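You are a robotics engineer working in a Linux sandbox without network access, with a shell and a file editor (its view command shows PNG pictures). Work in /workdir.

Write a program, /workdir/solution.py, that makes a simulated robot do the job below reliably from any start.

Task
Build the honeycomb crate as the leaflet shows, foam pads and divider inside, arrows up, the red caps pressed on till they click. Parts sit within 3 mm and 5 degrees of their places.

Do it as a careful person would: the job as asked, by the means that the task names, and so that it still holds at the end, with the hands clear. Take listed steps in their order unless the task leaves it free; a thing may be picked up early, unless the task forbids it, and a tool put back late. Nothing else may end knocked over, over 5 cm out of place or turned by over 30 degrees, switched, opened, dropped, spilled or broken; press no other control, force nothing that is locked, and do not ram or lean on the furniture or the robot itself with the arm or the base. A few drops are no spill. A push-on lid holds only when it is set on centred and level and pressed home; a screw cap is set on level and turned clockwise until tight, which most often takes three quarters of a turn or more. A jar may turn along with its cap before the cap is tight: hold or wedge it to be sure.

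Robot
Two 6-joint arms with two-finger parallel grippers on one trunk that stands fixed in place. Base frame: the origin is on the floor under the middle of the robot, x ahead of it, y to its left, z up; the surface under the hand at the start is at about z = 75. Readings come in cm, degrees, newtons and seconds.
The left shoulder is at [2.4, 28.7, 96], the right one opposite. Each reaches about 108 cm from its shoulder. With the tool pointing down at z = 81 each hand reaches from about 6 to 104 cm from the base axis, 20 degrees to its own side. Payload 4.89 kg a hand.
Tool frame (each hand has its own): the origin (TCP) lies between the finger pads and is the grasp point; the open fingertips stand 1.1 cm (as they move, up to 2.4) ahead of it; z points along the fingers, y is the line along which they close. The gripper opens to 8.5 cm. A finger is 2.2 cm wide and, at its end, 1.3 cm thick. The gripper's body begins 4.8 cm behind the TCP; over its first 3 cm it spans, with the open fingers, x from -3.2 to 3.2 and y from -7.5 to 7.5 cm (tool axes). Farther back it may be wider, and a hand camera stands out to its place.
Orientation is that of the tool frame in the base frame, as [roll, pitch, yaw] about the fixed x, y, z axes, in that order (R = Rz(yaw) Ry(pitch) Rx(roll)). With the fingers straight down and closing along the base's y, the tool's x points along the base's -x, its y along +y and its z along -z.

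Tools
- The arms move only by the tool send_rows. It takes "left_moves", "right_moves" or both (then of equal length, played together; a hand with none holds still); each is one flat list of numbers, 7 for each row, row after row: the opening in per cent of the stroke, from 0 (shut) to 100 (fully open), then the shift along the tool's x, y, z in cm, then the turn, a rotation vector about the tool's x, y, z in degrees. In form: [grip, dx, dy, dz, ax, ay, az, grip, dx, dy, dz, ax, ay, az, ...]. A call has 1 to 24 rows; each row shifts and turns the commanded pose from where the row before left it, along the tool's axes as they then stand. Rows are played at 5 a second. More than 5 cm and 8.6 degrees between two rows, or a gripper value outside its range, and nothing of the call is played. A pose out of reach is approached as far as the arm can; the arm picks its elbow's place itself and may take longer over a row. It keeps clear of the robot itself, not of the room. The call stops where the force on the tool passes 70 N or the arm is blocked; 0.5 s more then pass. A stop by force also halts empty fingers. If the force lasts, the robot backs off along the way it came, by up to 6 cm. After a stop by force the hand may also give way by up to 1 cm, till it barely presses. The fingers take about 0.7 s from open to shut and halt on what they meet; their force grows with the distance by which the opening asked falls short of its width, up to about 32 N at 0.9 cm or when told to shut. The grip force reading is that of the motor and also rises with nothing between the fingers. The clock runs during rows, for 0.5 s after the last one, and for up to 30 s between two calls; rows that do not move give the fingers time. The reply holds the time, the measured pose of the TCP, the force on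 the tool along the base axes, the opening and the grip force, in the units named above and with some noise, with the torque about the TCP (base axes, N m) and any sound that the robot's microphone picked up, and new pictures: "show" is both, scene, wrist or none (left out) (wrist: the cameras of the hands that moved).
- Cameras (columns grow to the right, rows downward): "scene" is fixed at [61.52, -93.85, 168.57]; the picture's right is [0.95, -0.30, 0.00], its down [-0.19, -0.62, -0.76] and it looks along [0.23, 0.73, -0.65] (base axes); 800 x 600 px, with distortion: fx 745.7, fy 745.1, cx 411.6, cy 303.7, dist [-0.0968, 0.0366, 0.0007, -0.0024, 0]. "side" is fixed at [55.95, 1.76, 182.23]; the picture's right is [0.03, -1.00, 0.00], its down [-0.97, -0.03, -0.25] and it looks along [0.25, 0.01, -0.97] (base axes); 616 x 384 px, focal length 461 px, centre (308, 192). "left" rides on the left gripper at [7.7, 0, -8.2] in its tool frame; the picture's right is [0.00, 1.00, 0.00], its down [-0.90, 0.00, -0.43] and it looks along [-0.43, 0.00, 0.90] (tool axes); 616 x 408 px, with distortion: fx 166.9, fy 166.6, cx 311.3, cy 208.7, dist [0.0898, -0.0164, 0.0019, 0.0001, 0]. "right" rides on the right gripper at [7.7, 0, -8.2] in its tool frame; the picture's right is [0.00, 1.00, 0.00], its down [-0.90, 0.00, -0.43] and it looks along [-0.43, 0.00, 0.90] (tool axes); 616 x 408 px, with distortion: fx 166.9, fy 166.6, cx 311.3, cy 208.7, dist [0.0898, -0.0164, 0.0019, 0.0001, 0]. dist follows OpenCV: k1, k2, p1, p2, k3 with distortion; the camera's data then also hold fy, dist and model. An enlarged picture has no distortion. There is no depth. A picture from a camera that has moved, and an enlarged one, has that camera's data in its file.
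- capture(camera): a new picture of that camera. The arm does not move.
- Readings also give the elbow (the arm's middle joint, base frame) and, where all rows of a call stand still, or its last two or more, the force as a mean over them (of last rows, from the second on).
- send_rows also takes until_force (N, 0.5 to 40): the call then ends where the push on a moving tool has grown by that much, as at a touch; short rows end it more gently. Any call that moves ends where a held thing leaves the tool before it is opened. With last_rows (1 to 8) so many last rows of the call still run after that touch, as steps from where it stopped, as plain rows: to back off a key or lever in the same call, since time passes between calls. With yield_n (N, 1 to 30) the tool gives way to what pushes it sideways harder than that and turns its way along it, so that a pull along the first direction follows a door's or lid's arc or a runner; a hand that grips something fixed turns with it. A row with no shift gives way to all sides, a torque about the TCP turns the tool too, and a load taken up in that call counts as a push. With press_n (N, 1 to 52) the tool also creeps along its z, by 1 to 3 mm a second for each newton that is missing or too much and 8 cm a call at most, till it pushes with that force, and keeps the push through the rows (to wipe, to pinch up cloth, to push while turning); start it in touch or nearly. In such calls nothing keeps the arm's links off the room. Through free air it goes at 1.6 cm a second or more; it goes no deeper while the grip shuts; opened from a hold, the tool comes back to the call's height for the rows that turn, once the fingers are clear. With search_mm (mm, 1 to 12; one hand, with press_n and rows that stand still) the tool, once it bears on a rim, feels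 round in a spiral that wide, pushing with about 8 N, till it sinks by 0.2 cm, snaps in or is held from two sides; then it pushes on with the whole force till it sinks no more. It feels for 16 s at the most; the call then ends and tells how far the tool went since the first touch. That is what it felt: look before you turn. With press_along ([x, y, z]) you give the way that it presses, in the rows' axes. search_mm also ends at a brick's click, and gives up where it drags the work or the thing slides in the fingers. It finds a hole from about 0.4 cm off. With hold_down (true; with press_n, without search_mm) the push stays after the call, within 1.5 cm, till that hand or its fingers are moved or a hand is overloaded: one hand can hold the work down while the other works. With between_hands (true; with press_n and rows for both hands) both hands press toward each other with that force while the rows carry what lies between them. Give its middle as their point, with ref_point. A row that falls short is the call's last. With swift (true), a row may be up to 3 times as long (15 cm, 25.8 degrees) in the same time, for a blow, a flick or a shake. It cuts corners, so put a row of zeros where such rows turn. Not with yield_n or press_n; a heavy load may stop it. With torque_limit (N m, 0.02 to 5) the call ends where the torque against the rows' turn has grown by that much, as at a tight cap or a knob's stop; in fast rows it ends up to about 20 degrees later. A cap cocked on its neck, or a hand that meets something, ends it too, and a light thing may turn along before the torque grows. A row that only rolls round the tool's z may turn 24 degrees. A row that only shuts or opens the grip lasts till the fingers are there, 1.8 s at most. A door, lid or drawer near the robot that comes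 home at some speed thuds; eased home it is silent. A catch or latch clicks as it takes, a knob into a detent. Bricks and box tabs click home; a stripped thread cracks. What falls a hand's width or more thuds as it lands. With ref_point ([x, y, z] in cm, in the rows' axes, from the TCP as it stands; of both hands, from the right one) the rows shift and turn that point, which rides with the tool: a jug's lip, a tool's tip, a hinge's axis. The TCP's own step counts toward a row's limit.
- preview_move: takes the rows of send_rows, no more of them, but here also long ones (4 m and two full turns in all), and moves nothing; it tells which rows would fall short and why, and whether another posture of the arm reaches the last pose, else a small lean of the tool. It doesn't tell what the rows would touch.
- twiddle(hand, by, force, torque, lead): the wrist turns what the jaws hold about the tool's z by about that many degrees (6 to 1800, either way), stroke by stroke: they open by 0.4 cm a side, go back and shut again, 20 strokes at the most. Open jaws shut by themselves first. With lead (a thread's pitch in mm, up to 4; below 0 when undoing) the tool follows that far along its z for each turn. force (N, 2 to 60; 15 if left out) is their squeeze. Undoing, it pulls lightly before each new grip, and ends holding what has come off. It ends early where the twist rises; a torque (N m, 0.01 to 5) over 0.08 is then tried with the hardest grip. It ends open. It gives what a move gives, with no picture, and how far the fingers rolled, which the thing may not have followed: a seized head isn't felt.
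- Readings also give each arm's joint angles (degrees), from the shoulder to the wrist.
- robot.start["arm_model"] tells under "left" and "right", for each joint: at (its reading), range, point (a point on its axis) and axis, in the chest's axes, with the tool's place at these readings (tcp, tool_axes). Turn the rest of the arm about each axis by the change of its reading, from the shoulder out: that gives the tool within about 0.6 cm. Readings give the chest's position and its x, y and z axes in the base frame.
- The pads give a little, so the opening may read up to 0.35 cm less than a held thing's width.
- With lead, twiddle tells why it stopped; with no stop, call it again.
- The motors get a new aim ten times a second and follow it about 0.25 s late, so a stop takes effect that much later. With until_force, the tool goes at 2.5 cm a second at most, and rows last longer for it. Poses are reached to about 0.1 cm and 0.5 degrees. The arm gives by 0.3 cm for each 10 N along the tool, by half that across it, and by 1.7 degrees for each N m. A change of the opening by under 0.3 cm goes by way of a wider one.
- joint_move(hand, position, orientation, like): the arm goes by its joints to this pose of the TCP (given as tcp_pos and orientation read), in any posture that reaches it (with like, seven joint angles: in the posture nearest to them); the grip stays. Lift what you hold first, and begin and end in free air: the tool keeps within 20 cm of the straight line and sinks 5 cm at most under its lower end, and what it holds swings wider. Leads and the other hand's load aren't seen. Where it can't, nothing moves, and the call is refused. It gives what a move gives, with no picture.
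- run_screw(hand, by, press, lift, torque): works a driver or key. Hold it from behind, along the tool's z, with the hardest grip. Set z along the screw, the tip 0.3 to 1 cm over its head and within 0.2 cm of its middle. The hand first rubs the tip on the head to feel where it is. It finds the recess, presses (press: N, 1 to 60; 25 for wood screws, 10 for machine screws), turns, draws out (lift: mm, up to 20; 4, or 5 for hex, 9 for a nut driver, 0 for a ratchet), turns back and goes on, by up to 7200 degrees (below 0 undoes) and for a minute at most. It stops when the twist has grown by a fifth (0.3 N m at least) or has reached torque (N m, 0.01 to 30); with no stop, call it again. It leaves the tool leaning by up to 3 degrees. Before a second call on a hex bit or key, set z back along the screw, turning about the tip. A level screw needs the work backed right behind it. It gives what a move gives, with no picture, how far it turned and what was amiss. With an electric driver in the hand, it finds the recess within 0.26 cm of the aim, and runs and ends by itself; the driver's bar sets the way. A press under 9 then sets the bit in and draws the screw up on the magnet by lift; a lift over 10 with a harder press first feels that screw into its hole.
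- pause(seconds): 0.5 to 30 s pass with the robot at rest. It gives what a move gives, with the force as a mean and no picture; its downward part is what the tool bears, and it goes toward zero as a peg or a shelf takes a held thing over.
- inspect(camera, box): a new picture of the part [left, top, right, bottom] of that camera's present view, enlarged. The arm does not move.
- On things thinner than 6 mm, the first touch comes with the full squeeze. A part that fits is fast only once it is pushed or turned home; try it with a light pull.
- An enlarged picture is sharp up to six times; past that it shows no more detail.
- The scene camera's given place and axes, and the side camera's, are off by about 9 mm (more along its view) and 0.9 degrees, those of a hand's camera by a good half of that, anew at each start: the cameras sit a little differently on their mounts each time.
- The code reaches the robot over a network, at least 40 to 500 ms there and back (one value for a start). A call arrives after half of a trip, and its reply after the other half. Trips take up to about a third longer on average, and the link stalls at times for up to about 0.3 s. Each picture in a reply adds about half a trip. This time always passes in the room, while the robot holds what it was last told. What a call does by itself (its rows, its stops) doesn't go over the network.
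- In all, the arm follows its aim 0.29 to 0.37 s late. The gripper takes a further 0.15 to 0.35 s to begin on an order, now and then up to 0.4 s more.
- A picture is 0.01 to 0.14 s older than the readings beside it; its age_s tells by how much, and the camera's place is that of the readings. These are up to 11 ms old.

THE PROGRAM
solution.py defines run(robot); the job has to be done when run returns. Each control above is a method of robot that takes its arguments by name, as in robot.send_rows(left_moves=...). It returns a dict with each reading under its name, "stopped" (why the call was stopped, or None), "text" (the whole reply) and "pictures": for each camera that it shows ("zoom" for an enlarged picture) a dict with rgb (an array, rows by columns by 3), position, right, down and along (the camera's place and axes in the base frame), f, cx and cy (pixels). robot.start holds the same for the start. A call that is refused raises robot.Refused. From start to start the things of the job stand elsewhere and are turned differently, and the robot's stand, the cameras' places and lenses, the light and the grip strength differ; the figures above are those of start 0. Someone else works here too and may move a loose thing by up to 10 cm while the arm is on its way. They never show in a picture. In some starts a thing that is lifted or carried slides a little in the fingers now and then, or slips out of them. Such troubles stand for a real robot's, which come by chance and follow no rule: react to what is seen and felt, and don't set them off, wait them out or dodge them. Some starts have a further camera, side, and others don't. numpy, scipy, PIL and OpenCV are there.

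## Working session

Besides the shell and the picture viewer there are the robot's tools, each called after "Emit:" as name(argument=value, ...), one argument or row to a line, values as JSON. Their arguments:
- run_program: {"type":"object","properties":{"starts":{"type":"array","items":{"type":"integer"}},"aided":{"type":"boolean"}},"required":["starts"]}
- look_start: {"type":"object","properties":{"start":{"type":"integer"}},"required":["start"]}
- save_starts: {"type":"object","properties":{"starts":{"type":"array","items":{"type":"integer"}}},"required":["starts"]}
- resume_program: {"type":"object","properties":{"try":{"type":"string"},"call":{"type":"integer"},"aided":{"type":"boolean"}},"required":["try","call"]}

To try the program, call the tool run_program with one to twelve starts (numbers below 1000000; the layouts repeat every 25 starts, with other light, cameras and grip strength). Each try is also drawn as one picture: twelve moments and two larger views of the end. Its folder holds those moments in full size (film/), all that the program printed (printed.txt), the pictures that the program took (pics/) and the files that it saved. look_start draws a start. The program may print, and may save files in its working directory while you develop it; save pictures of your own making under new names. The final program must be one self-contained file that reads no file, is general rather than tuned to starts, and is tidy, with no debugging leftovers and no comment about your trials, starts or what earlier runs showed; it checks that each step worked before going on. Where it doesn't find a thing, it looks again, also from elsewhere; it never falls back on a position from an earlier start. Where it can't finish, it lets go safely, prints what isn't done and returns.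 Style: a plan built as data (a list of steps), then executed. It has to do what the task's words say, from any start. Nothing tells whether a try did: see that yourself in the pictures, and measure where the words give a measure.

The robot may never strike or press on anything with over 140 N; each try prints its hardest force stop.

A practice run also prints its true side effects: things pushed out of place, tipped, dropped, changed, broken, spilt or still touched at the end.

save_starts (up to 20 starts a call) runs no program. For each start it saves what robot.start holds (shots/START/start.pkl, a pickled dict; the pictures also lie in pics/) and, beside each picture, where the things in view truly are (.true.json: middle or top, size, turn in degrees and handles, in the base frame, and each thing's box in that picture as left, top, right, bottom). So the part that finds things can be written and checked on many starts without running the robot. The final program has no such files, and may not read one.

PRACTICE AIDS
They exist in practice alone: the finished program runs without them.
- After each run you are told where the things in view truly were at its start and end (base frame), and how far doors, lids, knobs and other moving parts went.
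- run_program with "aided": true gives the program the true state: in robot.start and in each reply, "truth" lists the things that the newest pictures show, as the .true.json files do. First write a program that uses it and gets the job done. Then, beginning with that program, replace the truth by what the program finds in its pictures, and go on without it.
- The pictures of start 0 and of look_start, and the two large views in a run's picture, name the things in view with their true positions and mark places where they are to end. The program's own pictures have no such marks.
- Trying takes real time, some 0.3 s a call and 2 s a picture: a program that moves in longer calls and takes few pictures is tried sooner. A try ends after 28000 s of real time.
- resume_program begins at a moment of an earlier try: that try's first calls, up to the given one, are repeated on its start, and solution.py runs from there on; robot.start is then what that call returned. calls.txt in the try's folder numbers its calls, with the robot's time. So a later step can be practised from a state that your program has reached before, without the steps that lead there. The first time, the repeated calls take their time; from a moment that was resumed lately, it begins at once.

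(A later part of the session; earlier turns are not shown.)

```bash
cd /workdir; cat src/i_builder.py src/j_plan.py
```

```text
# ---------------------------------------------------------------- building

ROUNDS = 24                 # of moves, for one step of the plan
PATIENCE = 8                # with troubles, for one step of the plan
ENTRY = {PAD: RAIL_HEIGHT, POST: PEG_HEIGHT, DIVIDER: RAIL_HEIGHT, LONG_WALL: WALL_HEIGHT,
         SHORT_WALL: WALL_HEIGHT, LID: PIN_TOP - WALL_HEIGHT,
         CAP: PIN_TOP - WALL_HEIGHT - LID_THICKNESS}
PLAY = {PAD: (0.16, 0.18, 2.5), DIVIDER: (0.2, 0.6, 6)}     # along, across and askew
GUIDED_PLAY = 0.6, 0.6, 6   # a part that looks no farther off is held in place by its guides
TIPPED = (20, 36, 90, 108)  # at such angles a cap may be let go, to turn it over by stages


class Builder(Handler):
    """Brings the parts to their places, and puts right what goes wrong."""

    def __init__(self, robot):
        super().__init__(robot)
        self.assigned, self.shaken = [], False
        self.drags = []     # from where, and which way, parts have been dragged

    def best_grasp(self, things, targets):
        for thing in things:
            if thing.shape is CAP:
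                self.orient(thing)
        return best_grasp(self, things, targets, self.chance)

    def orient(self, cap):
        """Of a round cap's poses, takes the one from which the grips lean a useful way."""
        outward = cap.middle - self.nearer_hand(cap.middle).shoulder
        outward = apply(turn(z=RANDOM.normal(0, 30 * self.chance)), outward * (1, 1, 0))
        way = -UP if abs(cap.pose[2, 2]) < 0.9 else outward
        spins = cap.pose @ spun(360)
        cap.pose = spins[np.argmax(spins[:, :3, 0] @ way)]

    def transfer(self, grasp):
        self.pick(grasp)
        self.deliver(grasp.hand, grasp.goal, grasp.entry)

    def free_spots(self, thing, count):
        """Points on the bench with room for a part, the handiest first."""
        cells = np.mgrid[-4:23, -10:41].reshape(2, -1).T
        spots = np.c_[cells + self.base.pose[:2, 3], np.full(len(cells), self.bench)]
        probes = Boxes.spanning((0, 0, 0, 0, 0.5, 6)).at(twist(np.pad(spots, ((0, 0), (0, 3)))))
        room = probes.gaps(Boxes.join(self.solids(thing)), far=20.0)
        beside = probes.gaps(self.base.boxes, far=20.0)
        reach = np.linalg.norm(spots - self.hands[0].shoulder, axis=1)
        wanted = thing.shape.radius + 2.5
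        merit = np.minimum(room, wanted) + 0.7 * np.minimum(beside, 9) - 0.1 * reach
        merit += RANDOM.uniform(0, 0.01 + self.chance, len(spots))
        chosen = []
        for index in np.argsort(-merit):
            if all(np.linalg.norm(spots[index] - spot) > 3 for spot in chosen):
                chosen.append(spots[index])
            if len(chosen) == count:
                break
        return chosen

    def rests(self, thing):
        """Where a part can be left for a while: upright, or for a cap also on its side."""
        shape = thing.shape
        others = [other.boxes for other in [self.base, *self.things]
                  if other is not thing and other.state in ('loose', 'built')]
        if shape in STANDING:
            family = BOARDS if shape in BOARDS else [POST]
            homes = np.array([other.home for other in self.things if other.shape in family])
            poses = (homes[:, None] @ spun(4 // shape.turns)).reshape(-1, 4, 4)
            groups, entry = [poses], PEG_HEIGHT if shape is POST else RAIL_HEIGHT
        else:
            feet = np.concatenate([shift(*spot) @ spun(12) for spot in self.free_spots(thing, 3)])
            tipped = [np.concatenate([feet @ shape.lying(turn(y=sign * angle)) for sign in (1, -1)])
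                      for angle in TIPPED]
            groups, entry = [feet] + (tipped if shape is CAP else []), 0.0
            others += self.fixtures
        groups = [poses[shape.solids.at(poses).gaps(Boxes.join(others)) > 0.7] for poses in groups]
        return [Target(poses, entry) for poses in groups if len(poses)]

    def shelve(self, hand):
        """Leaves the load at the handiest rest."""
        load, thing = hand.load, hand.load.thing
        for target in self.rests(thing):
            stops = Stops(self, hand, thing, target.poses @ inv(load.hold),
                          (load.width, load.release))
            index, cost = stops.best(RANDOM.uniform(0, self.chance, len(target.poses)))
            if cost < np.inf or thing.shape in STANDING:
                self.lift(hand)
                return self.deliver(hand, target.poses[index], target.entry)

    def lay_down(self, hand):
        """Lowers the load onto the bench just as it is held."""
        thing = hand.load.thing
        for spot in [*self.free_spots(thing, 8), thing.home[:3, 3]]:
            way = spot - apply(hand.pose @ hand.load.hold, thing.shape.middle)
            above = shift(*way + (thing.shape.radius + 6) * UP) @ hand.pose
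            if self.passage(hand).route(hand.pose, above):
                self.travel(hand, above)
                break
        if apply(hand.pose @ hand.load.hold, thing.shape.middle)[0] > self.front + 6:
            hand.feel(shift(z=self.bench - hand.pose[2, 3]) @ hand.pose, force=4)
            self.let_go(hand)

    def empty_hands(self):
        """Puts down whatever is held, to be looked at afresh."""
        things = [hand.load.thing for hand in self.hands if hand.load]
        for way in (self.shelve, self.shelve, self.lay_down, self.lay_down):
            for hand in self.hands:
                if hand.load:
                    with suppress(Trouble):
                        way(hand)
        for thing in things:
            if thing.state == 'held':
                raise Trouble(f'the {thing.shape.name} cannot be put down', 2)
            thing.state = 'lost'

    def recover(self):
        """Empties the hands, finds what has gone astray, and sees if the crate has suffered."""
        self.empty_hands()
        for thing in sorted(self.things, key=lambda thing: thing.state != 'lost'):
            if thing.state == 'lost':
                self.shaken |= thing.place is not None
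                self.relocate(thing)
        if self.shaken:
            self.review()

    def review(self):
        """Looks over the parts that are built in; those that have moved count as loose again."""
        built = [thing for thing in self.assigned if thing.state == 'built']
        if any(thing.shape is LID for thing in built):
            built = [thing for thing in built if thing.shape in (LID, CAP)]
        views = self.look(apply(self.base.pose, (0, 0, 4)), 16, 3) if built else []
        self.shaken = False
        if views:
            self.follow_base(views)
        for thing in built:
            matcher = Matcher(thing.shape, views, self.solids(thing))
            fit = matcher.fit(thing.pose, (0.3, 0.3, 0.2, 1, 1, 1), tries=300)
            if fit.count > 100 and max(fit.edges, matcher.judge(thing.pose).edges) < 0.6:
                thing.state, thing.fast = 'lost', False
            elif fit.count > 100 and thing.shape in PLAY:
                fit = matcher.fit(thing.pose, (0.6, 0.6, 0, 0, 0, 4), tries=500)
                if fit.beats(matcher.judge(thing.pose), 0.15):
                    thing.pose, thing.state, thing.pushes = fit.pose, 'loose', 0

    def straighten(self, thing):
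        """Stands up a post or a board that leans over in its holder; tells whether it has."""
        shape, foot = thing.shape, thing.pose[:3, 3]
        in_holder = any((np.abs(apply(inv(other.home), foot)) < (8, 0.8, 0.8)).all()
                        for other in self.things if other.shape in STANDING)
        if not (shape in STANDING and in_holder and 4 < tilt_of(thing.pose) < 22):
            return False
        top = apply(thing.pose, (0, 0, shape.size[2]))
        way = (foot - top) * (1, 1, 0)
        steps = np.array([(0, 0.3), (0, 0.6)] if shape is POST else
                         list(itertools.product((0, 2, -2, 4, -4), (0.4, 0.7))))
        spots = top + steps @ [thing.pose[:3, 0], unit(way)] + 0.1 * UP
        pose = shift(*foot) @ turn(z=heading(thing.pose[:3, 0]))
        if not self.drag(thing, spots, way + 0.3 * unit(way), 0.1 * np.abs(steps).sum(1)):
            return False
        thing.pose, thing.state = pose, 'lost'
        return True

    def stays_up(self, thing, poses):
        """At which of the poses each quarter of a board that is borne now is still borne."""
        length, _, height = thing.shape.size
        ground, borne = Boxes.join([self.room(), *self.solids(thing)]), np.ones(len(poses), bool)
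        for i, j in SIGNS * (thing.shape in BOARDS):
            span = (i, i * length / 2, -0.5, 0.5, height / 2 + j, height * (j > 0))
            quarter = Boxes.spanning(span)
            now, *then = quarter.at(shift(z=-0.5) @ [thing.pose, *poses]).gaps(ground) < 0
            borne &= np.array(then) >= now
        return borne

    def ways_out(self, thing):
        """Level vectors by which a part can slide; first those that let a hand get at it."""
        axes = thing.pose[:3, :3].T[[0, 2]]
        frames = turn(z=heading(axes[np.abs(axes[:, 2]).argmin()])), self.base.pose
        others, ways = Boxes.join(self.solids(thing)), []
        for direction in np.concatenate([frame @ spun(8) for frame in frames])[:, :3, 0]:
            steps = np.outer(np.arange(0, 15, 0.75), direction * (1, 1, 0))
            poses = twist(np.pad(steps, ((0, 0), (0, 3)))) @ thing.pose
            room = thing.shape.solids.at(shift(z=0.5) @ poses).gaps(others)
            ahead, aside, _ = (thing.middle + steps - self.base.pose[:3, 3]).T
            outside = np.max([-10 - ahead, ahead - 17, -40 - aside, aside - 40], axis=0)
            free = np.cumprod((room > min(room[0], 0) - 0.15) & (outside <= max(outside[0], 0)))
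            usable = np.nonzero(free & self.stays_up(thing, poses))[0][2:]
            best = next((min(index + 2, usable[-1]) for index in usable[::-2][::-1]
                         if can_take(self, thing, poses[index])), None)
            in_vain = 30 * sum(np.linalg.norm(start - thing.middle) < 1 and way @ direction > 0.75
                               for start, way in self.drags)
            if best is not None:
                ways.append((in_vain + 0.2 * best, steps[best]))
            elif len(usable) > 2:
                best = usable[room[usable].argmax()]
                ways.append((in_vain + 20 - min(room[best], 3) - 0.2 * best, steps[best]))
        ways.sort(key=lambda way: way[0] + RANDOM.uniform(0, 0.1 + 5 * self.chance))
        return [way for _, way in ways]

    def dislodge(self, thing):
        """Makes room for the fingers: stands up what leans, or drags the part into the open."""
        for other in sorted(self.things, key=lambda other: difference(other.pose, thing.pose)[0]):
            near = np.linalg.norm(other.middle - thing.middle) < 14
            if near and other.state == 'loose' and other.pushes < 2 and self.straighten(other):
                return
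        shape = thing.shape
        shares = np.r_[RANDOM.uniform(-0.4, 0.4, (24, 3)), np.zeros((1, 3))]
        eyes = apply(thing.pose, shape.middle + shape.size * shares) + 20 * UP
        depths = np.concatenate([thing.boxes.first_hits(eye, -UP[None]) for eye in eyes])
        spots = eyes[depths < np.inf] - np.outer(depths[depths < np.inf], UP)
        for way in self.ways_out(thing)[:8]:
            along, aside, _ = np.abs((spots - thing.middle) @ turn(z=heading(way))[:3, :3]).T
            costs = 0.2 * along + 0.6 * aside + RANDOM.uniform(0, 5 * self.chance, len(spots))
            self.drags.append((thing.middle, unit(way)))
            if self.drag(thing, spots, way + 0.3 * unit(way), costs):
                thing.state = 'lost'
                return
        raise Trouble(f'no hand can get at the {shape.name}')

    def bring(self, things, place):
        """Sets one of the things in a place, or at least gets it into a better pose for that."""
        shape = things[0].shape
        poses, entry = shape.alike(self.base.pose @ place), ENTRY[shape]
        drops = [0.65 * (shape is PAD), entry - CAUGHT - 0.15]
        grasp = self.best_grasp(things, [Target(poses, entry, drop) for drop in drops])
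        if not grasp and shape in STANDING:
            aloft = shift(*self.base.pose[:3, 3] + (-8, -12, 22) - things[0].middle)
            tipped = [shape.tipped(things[0].pose, x, 0, z)
                      for x, z in ((0, 0), (45, 0), (-45, 0), (0, 45), (0, -45))]
            grasp = self.best_grasp(things[:1], [Target(aloft @ tipped)])
            grasp = grasp and replace(grasp, goal=poses[0], entry=entry)
        elif not grasp:
            grasp = self.best_grasp(things[:1], self.rests(things[0]))
        thing = grasp.thing if grasp else things[0]
        if thing.place is None:
            for other in things:
                other.place = None
            thing.place = place
            self.assigned = [other for other in self.assigned if other not in things] + [thing]
        if grasp:
            self.transfer(grasp)
        else:
            self.dislodge(thing)

    def spares(self, shape):
        return [thing for thing in self.things if thing.shape is shape and thing.place is None]

    def goal_of(self, thing):
        goals = thing.shape.alike(self.base.pose @ thing.place)
        return min(goals, key=lambda goal: difference(goal, thing.pose)[1])

    def true_up(self, thing, goal):
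        """Shoves or drags a pad or the divider at the spot where it is farthest off."""
        ends = np.array([(5, 0, 0), (-5, 0, 0)])
        (along, first, _), (_, second, _) = apply(inv(goal) @ thing.pose, ends) - ends
        errors = [(along, 0, 0)] + [(first, 1, 5), (second, 1, -5)] * (thing.shape is PAD)
        off, axis, spot = max(errors, key=lambda error: abs(error[0]))
        way, xs = -off * goal[:3, axis], np.arange(-6.0, 7.0)
        spots = apply(thing.pose, np.outer(xs, (1, 0, 0)) + thing.shape.size[2] * UP)
        hand = (self.shove(thing, way, spot * np.sign(off))
                or self.drag(thing, spots, way, 0.3 * np.abs(xs - spot)))
        if hand:
            self.examine(hand, thing, goal)

    def advance(self, thing):
        """Does the next thing that a part needs to sit in its place."""
        shape, goal = thing.shape, self.goal_of(thing)
        off = np.abs(apply(inv(goal), thing.middle) - shape.middle)
        askew = difference(goal, thing.pose)[1] * (shape is not CAP)
        play = np.array(PLAY.get(shape, GUIDED_PLAY)) * (1 + 0.25 * min(thing.pushes, 3))
        down = thing.fast or shape is not CAP and shape.sits(thing.pose, goal)
        guided = off[:2].max() < 0.6 and off[2] < ENTRY[shape] - CAUGHT and tilt_of(thing.pose) < 15
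        if down and (np.r_[off[:2], askew] < play).all():
            thing.state = 'built'
        elif down and shape in PLAY and off.max() < 3 and askew < 25 and thing.pushes < 6:
            self.true_up(thing, goal)
        elif guided and shape is not PAD and not thing.pushes:
            self.press(thing, goal)
        else:
            others = [] if self.over_base(thing.middle) else self.spares(shape)
            self.bring([thing, *others], thing.place)

    def persist(self, next_move):
        """Makes moves till none is left, first of all for parts that are not yet in place."""
        self.troubles = 0
        for moves in range(ROUNDS):
            self.moves = moves
            try:
                self.recover()
                if any(thing.state == 'lost' for thing in self.things):
                    continue
                unsettled = [thing for thing in self.assigned if thing.state != 'built']
                if unsettled:
                    self.advance(unsettled[0])
                elif not next_move():
                    return
            except Trouble as trouble:
                self.troubles += trouble.weight
                if self.troubles >= PATIENCE:
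                    raise
                print(f'{trouble}; trying again')
                if isinstance(trouble, Blocked):
                    self.park_empty_hands()
        raise Trouble('too many attempts have failed')

    def fit_part(self, shape, place):
        """Takes a loose part of the shape and sets it in its place on the base."""
        def next_move():
            if any(thing.place is place for thing in self.assigned):
                return False
            self.bring(self.spares(shape), place)
            return True

        self.persist(next_move)

    def bring_near(self, shape):
        """Moves parts out from behind the base, where the crate would shut the hand out."""
        def next_move():
            behind = [thing for thing in self.things if thing.shape is shape
                      and thing.middle[1] < self.base.pose[1, 3] + 19]
            if behind:
                thing = max(behind, key=lambda thing: thing.middle[1])
                grasp = self.best_grasp([thing], self.rests(thing))
                if grasp:
                    self.transfer(grasp)
                else:
                    self.dislodge(thing)
            return behind

        self.persist(next_move)

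    def check(self):
        """Looks over the crate and puts right what has moved."""
        self.shaken = True
        self.persist(lambda: False)

    def withdraw(self):
        """Lets go of everything and takes the hands away."""
        try:
            self.empty_hands()
        except Trouble as trouble:
            print(trouble)
        self.park_empty_hands()


# ---------------------------------------------------------------- the plan

CORNERS = [shift(x * PEG_X, y * PEG_Y) @ turn(z=angle)
           for x, y, angle in ((1, 1, 180), (1, -1, 90), (-1, 1, 270), (-1, -1, 0))]
CHECK = ('look over the crate', Builder.check)


def fitting(title, shape, places):
    return [(title, Builder.fit_part, shape, place) for place in places]


ASSEMBLY = [
    *fitting('lay a foam pad', PAD, [shift(0, side * PAD_OFFSET) for side in (-1, 1)]),
    ('bring the caps within reach', Builder.bring_near, CAP),
    *fitting('set a corner post', POST, CORNERS),
    *fitting('stand the divider', DIVIDER, [shift()]),
    CHECK,
    *fitting('slide in a long wall', LONG_WALL, [shift(0, side * PEG_Y) for side in (-1, 1)]),
    CHECK,
    *fitting('slide in a short wall', SHORT_WALL,
             [shift(side * PEG_X) @ turn(z=90) for side in (1, -1)]),
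    CHECK,
    *fitting('put on the lid', LID, [shift(z=WALL_HEIGHT)]),
    *fitting('press on a cap', CAP,
             [corner @ shift(z=WALL_HEIGHT + LID_THICKNESS) for corner in CORNERS]),
    CHECK,
]

PLAN = [
    ('find the base', Builder.find_base),
    ('find the parts', Builder.find_parts,
     [step[2] for step in ASSEMBLY if step[1] is Builder.fit_part]),
    *ASSEMBLY,
]


def run(robot):
    builder = Builder(robot)
    for number, (title, action, *arguments) in enumerate(PLAN):
        try:
            action(builder, *arguments)
        except Exception as trouble:
            print(f'Stopped: {trouble}. Not done:', '; '.join(step[0] for step in PLAN[number:]))
            break
    else:
        print('The crate is built.')
    builder.withdraw()
```

```bash
cd /workdir; cat src/a_geometry.py src/b_parts.py
```

```text
"""Builds the honeycomb crate: pads, posts, divider, walls, lid and caps, in the leaflet's order.

The parts are found by fitting their drawn shapes to the pictures of the hand cameras, which are
first calibrated on the crate's base. Lengths are in cm, angles in degrees, forces in N.
"""
import itertools
import math
import os
from contextlib import suppress
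from dataclasses import dataclass, field, replace
from functools import cached_property

os.environ.setdefault('OPENBLAS_NUM_THREADS', '1')

import cv2
import numpy as np
from scipy.ndimage import gaussian_filter1d
from scipy.optimize import least_squares
from scipy.spatial import ConvexHull
from scipy.spatial.transform import Rotation

RANDOM = np.random.default_rng(0)
UP = np.array([0.0, 0.0, 1.0])
SIGNS = list(itertools.product((1, -1), repeat=2))


class Trouble(Exception):
    """Something did not go as planned: the message says what, and the weight how gravely."""

    def __init__(self, message, weight=1):
        super().__init__(message)
        self.weight = weight


class Blocked(Trouble):
    """A hand does not get to where it is sent."""


# ---------------------------------------------------------------- frames and boxes

def twist(steps):
    """Frames from rows of a shift and a rotation vector."""
    steps = np.asarray(steps, float)
    out = np.tile(np.eye(4), steps.shape[:-1] + (1, 1))
    out[..., :3, 3] = steps[..., :3]
    turns = Rotation.from_rotvec(steps[..., 3:].reshape(-1, 3), degrees=True)
    out[..., :3, :3] = turns.as_matrix().reshape(out[..., :3, :3].shape)
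    return out


def shift(x=0.0, y=0.0, z=0.0):
    return twist([x, y, z, 0, 0, 0])


def turn(x=0.0, y=0.0, z=0.0):
    return twist([0, 0, 0, x, y, z])


def inv(frames):
    return np.linalg.inv(frames)


def apply(frame, points):
    return np.asarray(points, float) @ frame[:3, :3].T + frame[:3, 3]


def rotation_vector(frame):
    return Rotation.from_matrix(frame[:3, :3]).as_rotvec(degrees=True)


def difference(a, b):
    """How far, and by what angle, two frames differ."""
    return np.linalg.norm(a[:3, 3] - b[:3, 3]), np.linalg.norm(rotation_vector(inv(a) @ b))


def between(a, b, step, angle):
    """Evenly spaced frames after a, up to and including b."""
    length, swing = difference(a, b)
    count = max(1, math.ceil(max(length / step, swing / angle)))
    share = np.arange(1, count + 1)[:, None] / count
    out = a @ twist(share * np.r_[0, 0, 0, rotation_vector(inv(a) @ b)])
    out[:, :3, 3] = a[:3, 3] + share * (b[:3, 3] - a[:3, 3])
    return out


def midway(a, b):
    out = a @ turn(*rotation_vector(inv(a) @ b) / 2)
    out[:3, 3] = (a[:3, 3] + b[:3, 3]) / 2
    return out


def lifted(heights):
    return twist(np.outer(heights, (0, 0, 1, 0, 0, 0)))


def spun(count):
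    """So many even turns about z."""
    return twist(np.outer(np.arange(count) * 360 / count, (0, 0, 0, 0, 0, 1)))


def unit(vectors):
    return vectors / np.maximum(np.linalg.norm(vectors, axis=-1, keepdims=True), 1e-9)


def framed(points, directions):
    """Frames at the points, with their x along the directions."""
    aside = unit(np.cross(directions, (0.31, 0.47, 0.83)))
    frames = np.tile(np.eye(4), (len(points), 1, 1))
    frames[:, :3] = np.stack([directions, aside, np.cross(directions, aside), points], 2)
    return frames


def tilt_of(frame):
    return math.degrees(math.acos(np.clip(frame[2, 2], -1, 1)))


def heading(vector):
    return math.degrees(math.atan2(vector[1], vector[0]))


def leaning(azimuth, tilt):
    """The tool pointing down and leaning toward azimuth, with its camera on the low side."""
    return turn(z=azimuth) @ turn(y=180 - tilt)


@dataclass
class Boxes:
    """Oriented boxes: their frames and half sizes."""
    frames: np.ndarray
    half: np.ndarray

    @staticmethod
    def spanning(*spans):
        """Boxes along the axes, each given as x0, x1, y0, y1, z0, z1."""
        spans = np.array(spans, float).reshape(-1, 3, 2)
        middles = np.c_[spans.mean(2), np.zeros((len(spans), 3))]
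        return Boxes(twist(middles), np.abs(spans[..., 1] - spans[..., 0]) / 2)

    @staticmethod
    def join(groups):
        return Boxes(np.concatenate([group.frames for group in groups], -3),
                     np.concatenate([group.half for group in groups]))

    def at(self, poses):
        return Boxes(poses[..., None, :, :] @ self.frames, self.half)

    def corners(self):
        signs = np.array(list(itertools.product((1, -1), repeat=3)))
        local = self.half[:, None] * signs
        return (local @ self.frames[:, :3, :3].swapaxes(1, 2) + self.frames[:, None, :3, 3])

    def gaps(self, other, far=5.0):
        """For each pose of these boxes, a lower bound of their distance from the others."""
        frames = self.frames.reshape(-1, len(self.half), 4, 4)
        extent = np.einsum('pbij,bj->pbi', np.abs(frames[..., :3, :3]), self.half)
        other_extent = np.einsum('bij,bj->bi', np.abs(other.frames[:, :3, :3]), other.half)
        apart = np.abs(frames[:, :, None, :3, 3] - other.frames[:, :3, 3])
        pose, i, j = np.nonzero((apart - extent[:, :, None] - other_extent).max(-1) < far)
        a, b = frames[pose, i], other.frames[j]
        axes_a, axes_b = a[:, :3, :3].swapaxes(1, 2), b[:, :3, :3].swapaxes(1, 2)
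        crossed = np.cross(axes_a[:, :, None], axes_b[:, None]).reshape(-1, 9, 3)
        axes = np.concatenate([axes_a, axes_b, unit(crossed)], 1)
        gap = np.abs(axes @ (b[:, :3, 3:] - a[:, :3, 3:]))
        gap -= np.abs(axes @ a[:, :3, :3]) @ self.half[i][..., None]
        gap -= np.abs(axes @ b[:, :3, :3]) @ other.half[j][..., None]
        gap[np.linalg.norm(axes, axis=2) < 0.5] = -np.inf
        out = np.full(len(frames), far)
        np.minimum.at(out, pose, gap.max((1, 2), initial=-np.inf))
        return out

    def first_hits(self, eye, rays, grow=0.0):
        """In how many of its own lengths each ray from the eye meets a box."""
        nearest = np.full(len(rays), np.inf)
        for frame, half in zip(self.frames, self.half + grow):
            start = (eye - frame[:3, 3]) @ frame[:3, :3]
            along = frame[:3, :3].T @ rays.T + 1e-12
            one, two = (-half - start)[:, None] / along, (half - start)[:, None] / along
            enter, leave = np.minimum(one, two).max(0), np.maximum(one, two).min(0)
            nearest = np.where((0 < enter) & (enter < leave), np.minimum(nearest, enter), nearest)
        return nearest


# ---------------------------------------------------------------- the kit

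DECK_HEIGHT = 5.3           # top of the base above the bench
HOLDER_HEIGHT = 0.8         # the rack's and the post holder's floor above the bench
PEG_X, PEG_Y = 10.5, 7.2    # the pegs, from the middle of the base
PEG_HEIGHT = 2.4
RAIL_HEIGHT = 1.6           # of the base's rails
RACK_HEIGHT = 1.2           # of the rack's rails
WALL_HEIGHT = 9.95
PIN_TOP = 12.7
LID_THICKNESS = 1.5
PAD_OFFSET = 3.7


def block(x0, x1, y0, y1, z0, z1):
    return list(itertools.product((x0, x1), (y0, y1), (z0, z1)))


def barrel(*rings, sides=24):
    """A round body from rings of radius and height."""
    angles = np.arange(sides) * 2 * math.pi / sides
    return [(r * math.cos(a), r * math.sin(a), z) for r, z in rings for a in angles]


def outline(corners, normal):
    """The lines of a figure that is drawn on a face."""
    return [(a, b, normal) for a, b in zip(corners, corners[1:] + corners[:1])]


def square(x, y, half, z):
    return [(x + i * half, y + j * half, z) for i, j in ((1, 1), (-1, 1), (-1, -1), (1, -1))]


class Shape:
    """A kind of part: points on its edges and faces to see it by, and boxes to keep clear of."""

    def __init__(self, name, colour, bodies, solids, spacing, lines=(), turns=2):
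        self.name, self.colour, self.turns = name, colour, turns
        self.solids, self.core = Boxes.spanning(*solids), Boxes.spanning(solids[0])
        self.foot = Boxes.spanning((*solids[0][:5], min(solids[0][5], 3)))
        self.hulls = [ConvexHull(np.array(body, float)) for body in bodies]
        self.vertices = np.concatenate([hull.points for hull in self.hulls])
        low, high = self.vertices.min(0), self.vertices.max(0)
        self.middle, self.size = (low + high) / 2, high - low
        self.radius = np.linalg.norm(self.size) / 2
        edges = [edge for hull in self.hulls for edge in self.edges_of(hull)]
        edges += [(np.array(a), np.array(b), normal, normal, True) for a, b, normal in lines]
        samples = []
        for a, b, left, right, sharp in edges:
            count = max(1, round(np.linalg.norm(b - a) / spacing))
            samples += [np.r_[a + (b - a) * (i + 0.5) / count, unit(b - a), left, right, sharp]
                        for i in range(count)]
        samples = RANDOM.permutation(samples)
        self.points, self.along, self.left, self.right = np.split(samples[:, :12], 4, axis=1)
        self.sharp, self.drawn = samples[:, 12] > 0, (self.left == self.right).all(1)
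        self.coats = [self.coat(colour, 56)]
        self.halo = None        # points around a bright part, where the pictures are darker
        self.marks = None       # dark and light points, and their normals, that tell up from down
        self.proof = 0.78, 0.5  # the shares of edges and colour by which it is surely known

    @staticmethod
    def edges_of(hull):
        for face, neighbours in enumerate(hull.neighbors):
            for other in neighbours[neighbours > face]:
                left, right = hull.equations[[face, other], :3]
                if left @ right < 0.9999:
                    a, b = hull.points[np.intersect1d(*hull.simplices[[face, other]])]
                    yield a, b, left, right, left @ right < 0.4

    def coat(self, colour, count, weight=lambda at, normal: 1):
        """A colour, with points on the faces that have it, and their normals."""
        corners = np.concatenate([hull.points[hull.simplices] for hull in self.hulls])
        normals = np.concatenate([hull.equations[:, :3] for hull in self.hulls])
        sides = corners[:, 1:] - corners[:, :1]
        area = np.linalg.norm(np.cross(sides[:, 0], sides[:, 1]), axis=1)
        area *= weight(corners.mean(1), normals)
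        faces = np.searchsorted(area.cumsum(), (np.arange(count) + 0.5) / count * area.sum())
        points = np.einsum('nk,nkj->nj', RANDOM.dirichlet((1, 1, 1), count), corners[faces])
        return colour, points, normals[faces]

    def alike(self, pose):
        """The pose and those that look the same."""
        return pose @ spun(self.turns)

    def tipped(self, pose, *angles):
        """The pose turned about the part's middle."""
        return pose @ shift(*self.middle) @ turn(*angles) @ shift(*-self.middle)

    def upright(self, pose):
        return self.tipped(pose, 180) if pose[2, 2] < 0 else pose

    def lying(self, attitude):
        """The pose in which the part, so turned, stands on the floor with its middle over 0."""
        x, y, _ = apply(attitude, self.middle)
        return shift(-x, -y, -apply(attitude, self.vertices)[:, 2].min()) @ attitude

    def sits(self, pose, goal):
        """Whether the part is as low and as level at the pose as at the goal."""
        height = apply(pose, self.middle)[2] - apply(goal, self.middle)[2]
        return height < 0.35 and tilt_of(inv(goal) @ pose) < max(4, 25 / self.radius)

    def distances(self, poses, pose):
        """How far the part's corners are, at each of the poses, from where they are at one."""
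        corners = np.c_[self.solids.corners()[0], np.ones(8)].T
        return np.min([np.linalg.norm((poses - same)[:, :3] @ corners, axis=1).max(1)
                       for same in self.alike(pose)], axis=0)

    def laid_along(self, frames, count):
        """For each frame, so many random poses with one of the part's edges along its x."""
        edges = inv(framed(self.points, self.along)[~self.drawn]).astype(np.float32)
        rolls = twist(np.outer(np.arange(0, 360, 2), (0, 0, 0, 1, 0, 0)))
        rolls = np.r_[rolls, rolls @ turn(z=180)].astype(np.float32)
        frames = frames.astype(np.float32).repeat(count, 0)
        return frames @ RANDOM.choice(rolls, len(frames)) @ RANDOM.choice(edges, len(frames))

    def hides(self, eye, points):
        """Which of its own points the shape hides from an eye given in its own frame."""
        hidden = np.zeros(len(points), bool)
        for hull in self.hulls:
            normals, offsets = hull.equations[:, :3], hull.equations[:, 3] + 0.02
            rate = (points - eye) @ normals.T + 1e-12
            cross = -(normals @ eye + offsets) / rate
            enter = np.where(rate < 0, cross, 0).max(1)
            hidden |= enter < np.where(rate > 0, cross, 1).min(1).clip(max=1)
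        return hidden


def make_base():
    pegs = [(x * PEG_X - 0.54, x * PEG_X + 0.54, y * PEG_Y - 0.54, y * PEG_Y + 0.54, 0, 2.0)
            for x, y in SIGNS]
    rails = [(-7, 7, 0.57 * side, 0.86 * side, 0, RAIL_HEIGHT) for side in (1, -1)]
    bodies = [block(-12.5, 12.5, -9.2, 9.2, -0.02, 0)]
    bodies += [block(*rail[:5], 1.25) + block(-7, 7, 0.94 * rail[3], *rail[3:]) for rail in rails]
    bodies += [block(*peg) + square(x * PEG_X, y * PEG_Y, 0.32, PEG_HEIGHT)
               for peg, (x, y) in zip(pegs, SIGNS)]
    solids = [(-12.5, 12.5, -9.2, 9.2, -DECK_HEIGHT, 0), (-14, 14, -10.7, 10.7, -DECK_HEIGHT, -3)]
    solids += rails + [peg[:5] + (PEG_HEIGHT,) for peg in pegs]
    shape = Shape('base', 'card', bodies, solids, 0.6)
    shape.coats = [shape.coat('card', 32, lambda at, normal: (at[:, 2] < 0.1) * normal[:, 2] > 0)]
    return shape


def make_post():
    """Its channels open toward +x and +y."""
    core = (-1, 1, -1, 1, 0, WALL_HEIGHT)
    bodies = [block(*core), barrel((0.5, WALL_HEIGHT), (0.5, 12.2), (0.28, PIN_TOP), sides=16)]
    for side in (1, -1):
        section = [(0.6, 0), (0.85, 0), (0.85, WALL_HEIGHT), (0.78, WALL_HEIGHT), (0.6, 9.35)]
        flange = [(out, side * across, z) for out in (1, 2.1) for across, z in section]
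        bodies += [flange, [(y, x, z) for x, y, z in flange]]
    solids = [core, (-0.5, 0.5, -0.5, 0.5, WALL_HEIGHT, PIN_TOP),
              (1, 2.1, -0.85, 0.85, 0, WALL_HEIGHT), (-0.85, 0.85, 1, 2.1, 0, WALL_HEIGHT)]
    return Shape('post', 'blue', bodies, solids, 0.6, turns=1)


def make_board(name, colour, length, height, lines=()):
    span = (-length / 2, length / 2, -0.5, 0.5, 0, height)
    shape = Shape(name, 'card', [block(*span)], [span], 0.5, lines)
    shape.coats = [shape.coat(colour, 28, lambda at, normal: np.abs(normal[:, 1])),
                   shape.coat('card', 28, lambda at, normal: 1 - np.abs(normal[:, 1]))]
    shape.proof = 0.82, 0.5
    return shape


def make_wall(name, length):
    """A board with two arrows over a bar printed on both faces."""
    half = [(0.28, 3.7), (0.28, 6.35), (0.88, 6.35)]
    arrow = [*half, (0, 8.15), *[(-x, z) for x, z in half[::-1]]]
    figures = [[(x + aside, z) for x, z in arrow] for aside in (1.1, -1.1)]
    figures += [[(2.08, 2.8), (2.08, 3.33), (-2.08, 3.33), (-2.08, 2.8)]]
    lines = [line for figure in figures for side in (1, -1)
             for line in outline([(x, 0.5 * side, z) for x, z in figure], (0, side, 0))]
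    shape = make_board(name, 'card', length, WALL_HEIGHT, lines)
    ink = np.array([(x, y, z) for y in (0.5, -0.5) for x, z in
                    ((1.1, 7.45), (-1.1, 7.45), (0, 3.06), (1.85, 3.06), (-1.85, 3.06))])
    shape.marks = ink, ink * (1, 1, -1) + WALL_HEIGHT * UP, ink * (0, 2, 0)
    return shape


def make_lid():
    plate = (-12.5, 12.5, -9.2, 9.2, 0, LID_THICKNESS)
    handle = (-6, 6, -2, 2, LID_THICKNESS, 4.5)
    holes = [line for x, y in SIGNS
             for line in outline(square(x * PEG_X, y * PEG_Y, 0.62, LID_THICKNESS), UP)]
    return Shape('lid', 'card', [block(*plate), block(*handle)], [plate, handle], 0.6, holes)


def make_pad():
    plan = [(6.83, 2.4), (7.69, 2.12), (7.98, 1.25)]
    rings = [(0.1, 0.0), (0.0, 0.4), (0.0, 1.6), (0.09, 1.95)]
    body = [(i * (x - inset), j * (y - inset), z)
            for x, y in plan for inset, z in rings for i, j in SIGNS]
    shape = Shape('pad', 'pale', [body], [(-8, 8, -2.4, 2.4, 0, 2)], 0.4)
    shape.coats = [shape.coat('pale', 24, lambda at, normal: np.abs(normal[:, 2]))]
    shape.halo = np.array([(x, y, 1) for x in range(-7, 8, 2) for y in (3.8, -3.8)]
                          + [(x, y, 1) for x in (9.4, -9.4) for y in (-1.5, 0, 1.5)])
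    shape.sharp[:], shape.proof = False, (0.62, 0.85)
    return shape


def make_cap():
    body = barrel((1.39, 0), (1.39, 1.73), (1.2, 1.8))
    hole = outline(barrel((0.58, 0), sides=12), -UP)
    shape = Shape('cap', 'red', [body], [(-1.3, 1.3, -1.3, 1.3, 0, 1.8)], 0.25, hole, turns=24)
    shape.core = shape.foot = Boxes.spanning((-0.98, 0.98, -0.98, 0.98, 0, 1.8))
    ring = np.array(barrel((1, 0), sides=6))
    shape.marks = 0.25 * ring, ring, np.tile(-UP, (6, 1))
    return shape


BASE, POST, LID, PAD, CAP = make_base(), make_post(), make_lid(), make_pad(), make_cap()
DIVIDER = make_board('divider', 'pale', 19.6, 8.5)
LONG_WALL, SHORT_WALL = make_wall('long wall', 18.9), make_wall('short wall', 12.3)
BOARDS = (DIVIDER, LONG_WALL, SHORT_WALL)
STANDING = (POST, *BOARDS)  # these wait upright, in a holder and a rack


# ---------------------------------------------------------------- the robot's body

CAMERA = shift(7.7, 0, -8.2) @ turn(y=-25.47) @ turn(z=90)


def fingertip(opening):
    """How far the fingertips stand ahead of the TCP."""
    return math.sqrt(5.7 ** 2 - (opening / 2 - 0.6) ** 2) - 3.3


def gripper_boxes(opening):
    face, tip = opening / 2, fingertip(opening)
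    swing = math.degrees(math.asin((face - 0.6) / 5.7))
    finger = Boxes.join([
        Boxes.spanning((-1.1, 1.1, face, face + 0.72, tip - 3.75, tip),
                       (-0.9, 0.9, face, face + 1.3, tip - 3.75, tip - 0.9),
                       (-1.4, 1.4, face, face + 3.1, tip - 5.0, tip - 3.35),
                       (-1.4, 1.4, 4.3, 7.5, -9, -3.4)),
        Boxes.spanning((-1.8, 1.8, -0.5, 0.6, 0, 6)).at(shift(0, 1.32, -7.2) @ turn(x=-swing))])
    body = Boxes.spanning((-2, 2, -3.4, 3.4, -5.9, -4.8), (-3.2, 3.2, -4.3, 4.3, -8, -5.9),
                          (-3.7, 3.7, -3.7, 3.7, -29, -8), (-5.6, 0, -2, 2, -12.3, -8.1))
    housing = Boxes.spanning((-2.3, 2.3, -1.3, 1.3, -3.2, -0.2)).at(CAMERA)
    return Boxes.join([finger, finger.at(turn(z=180)), body, housing])
```

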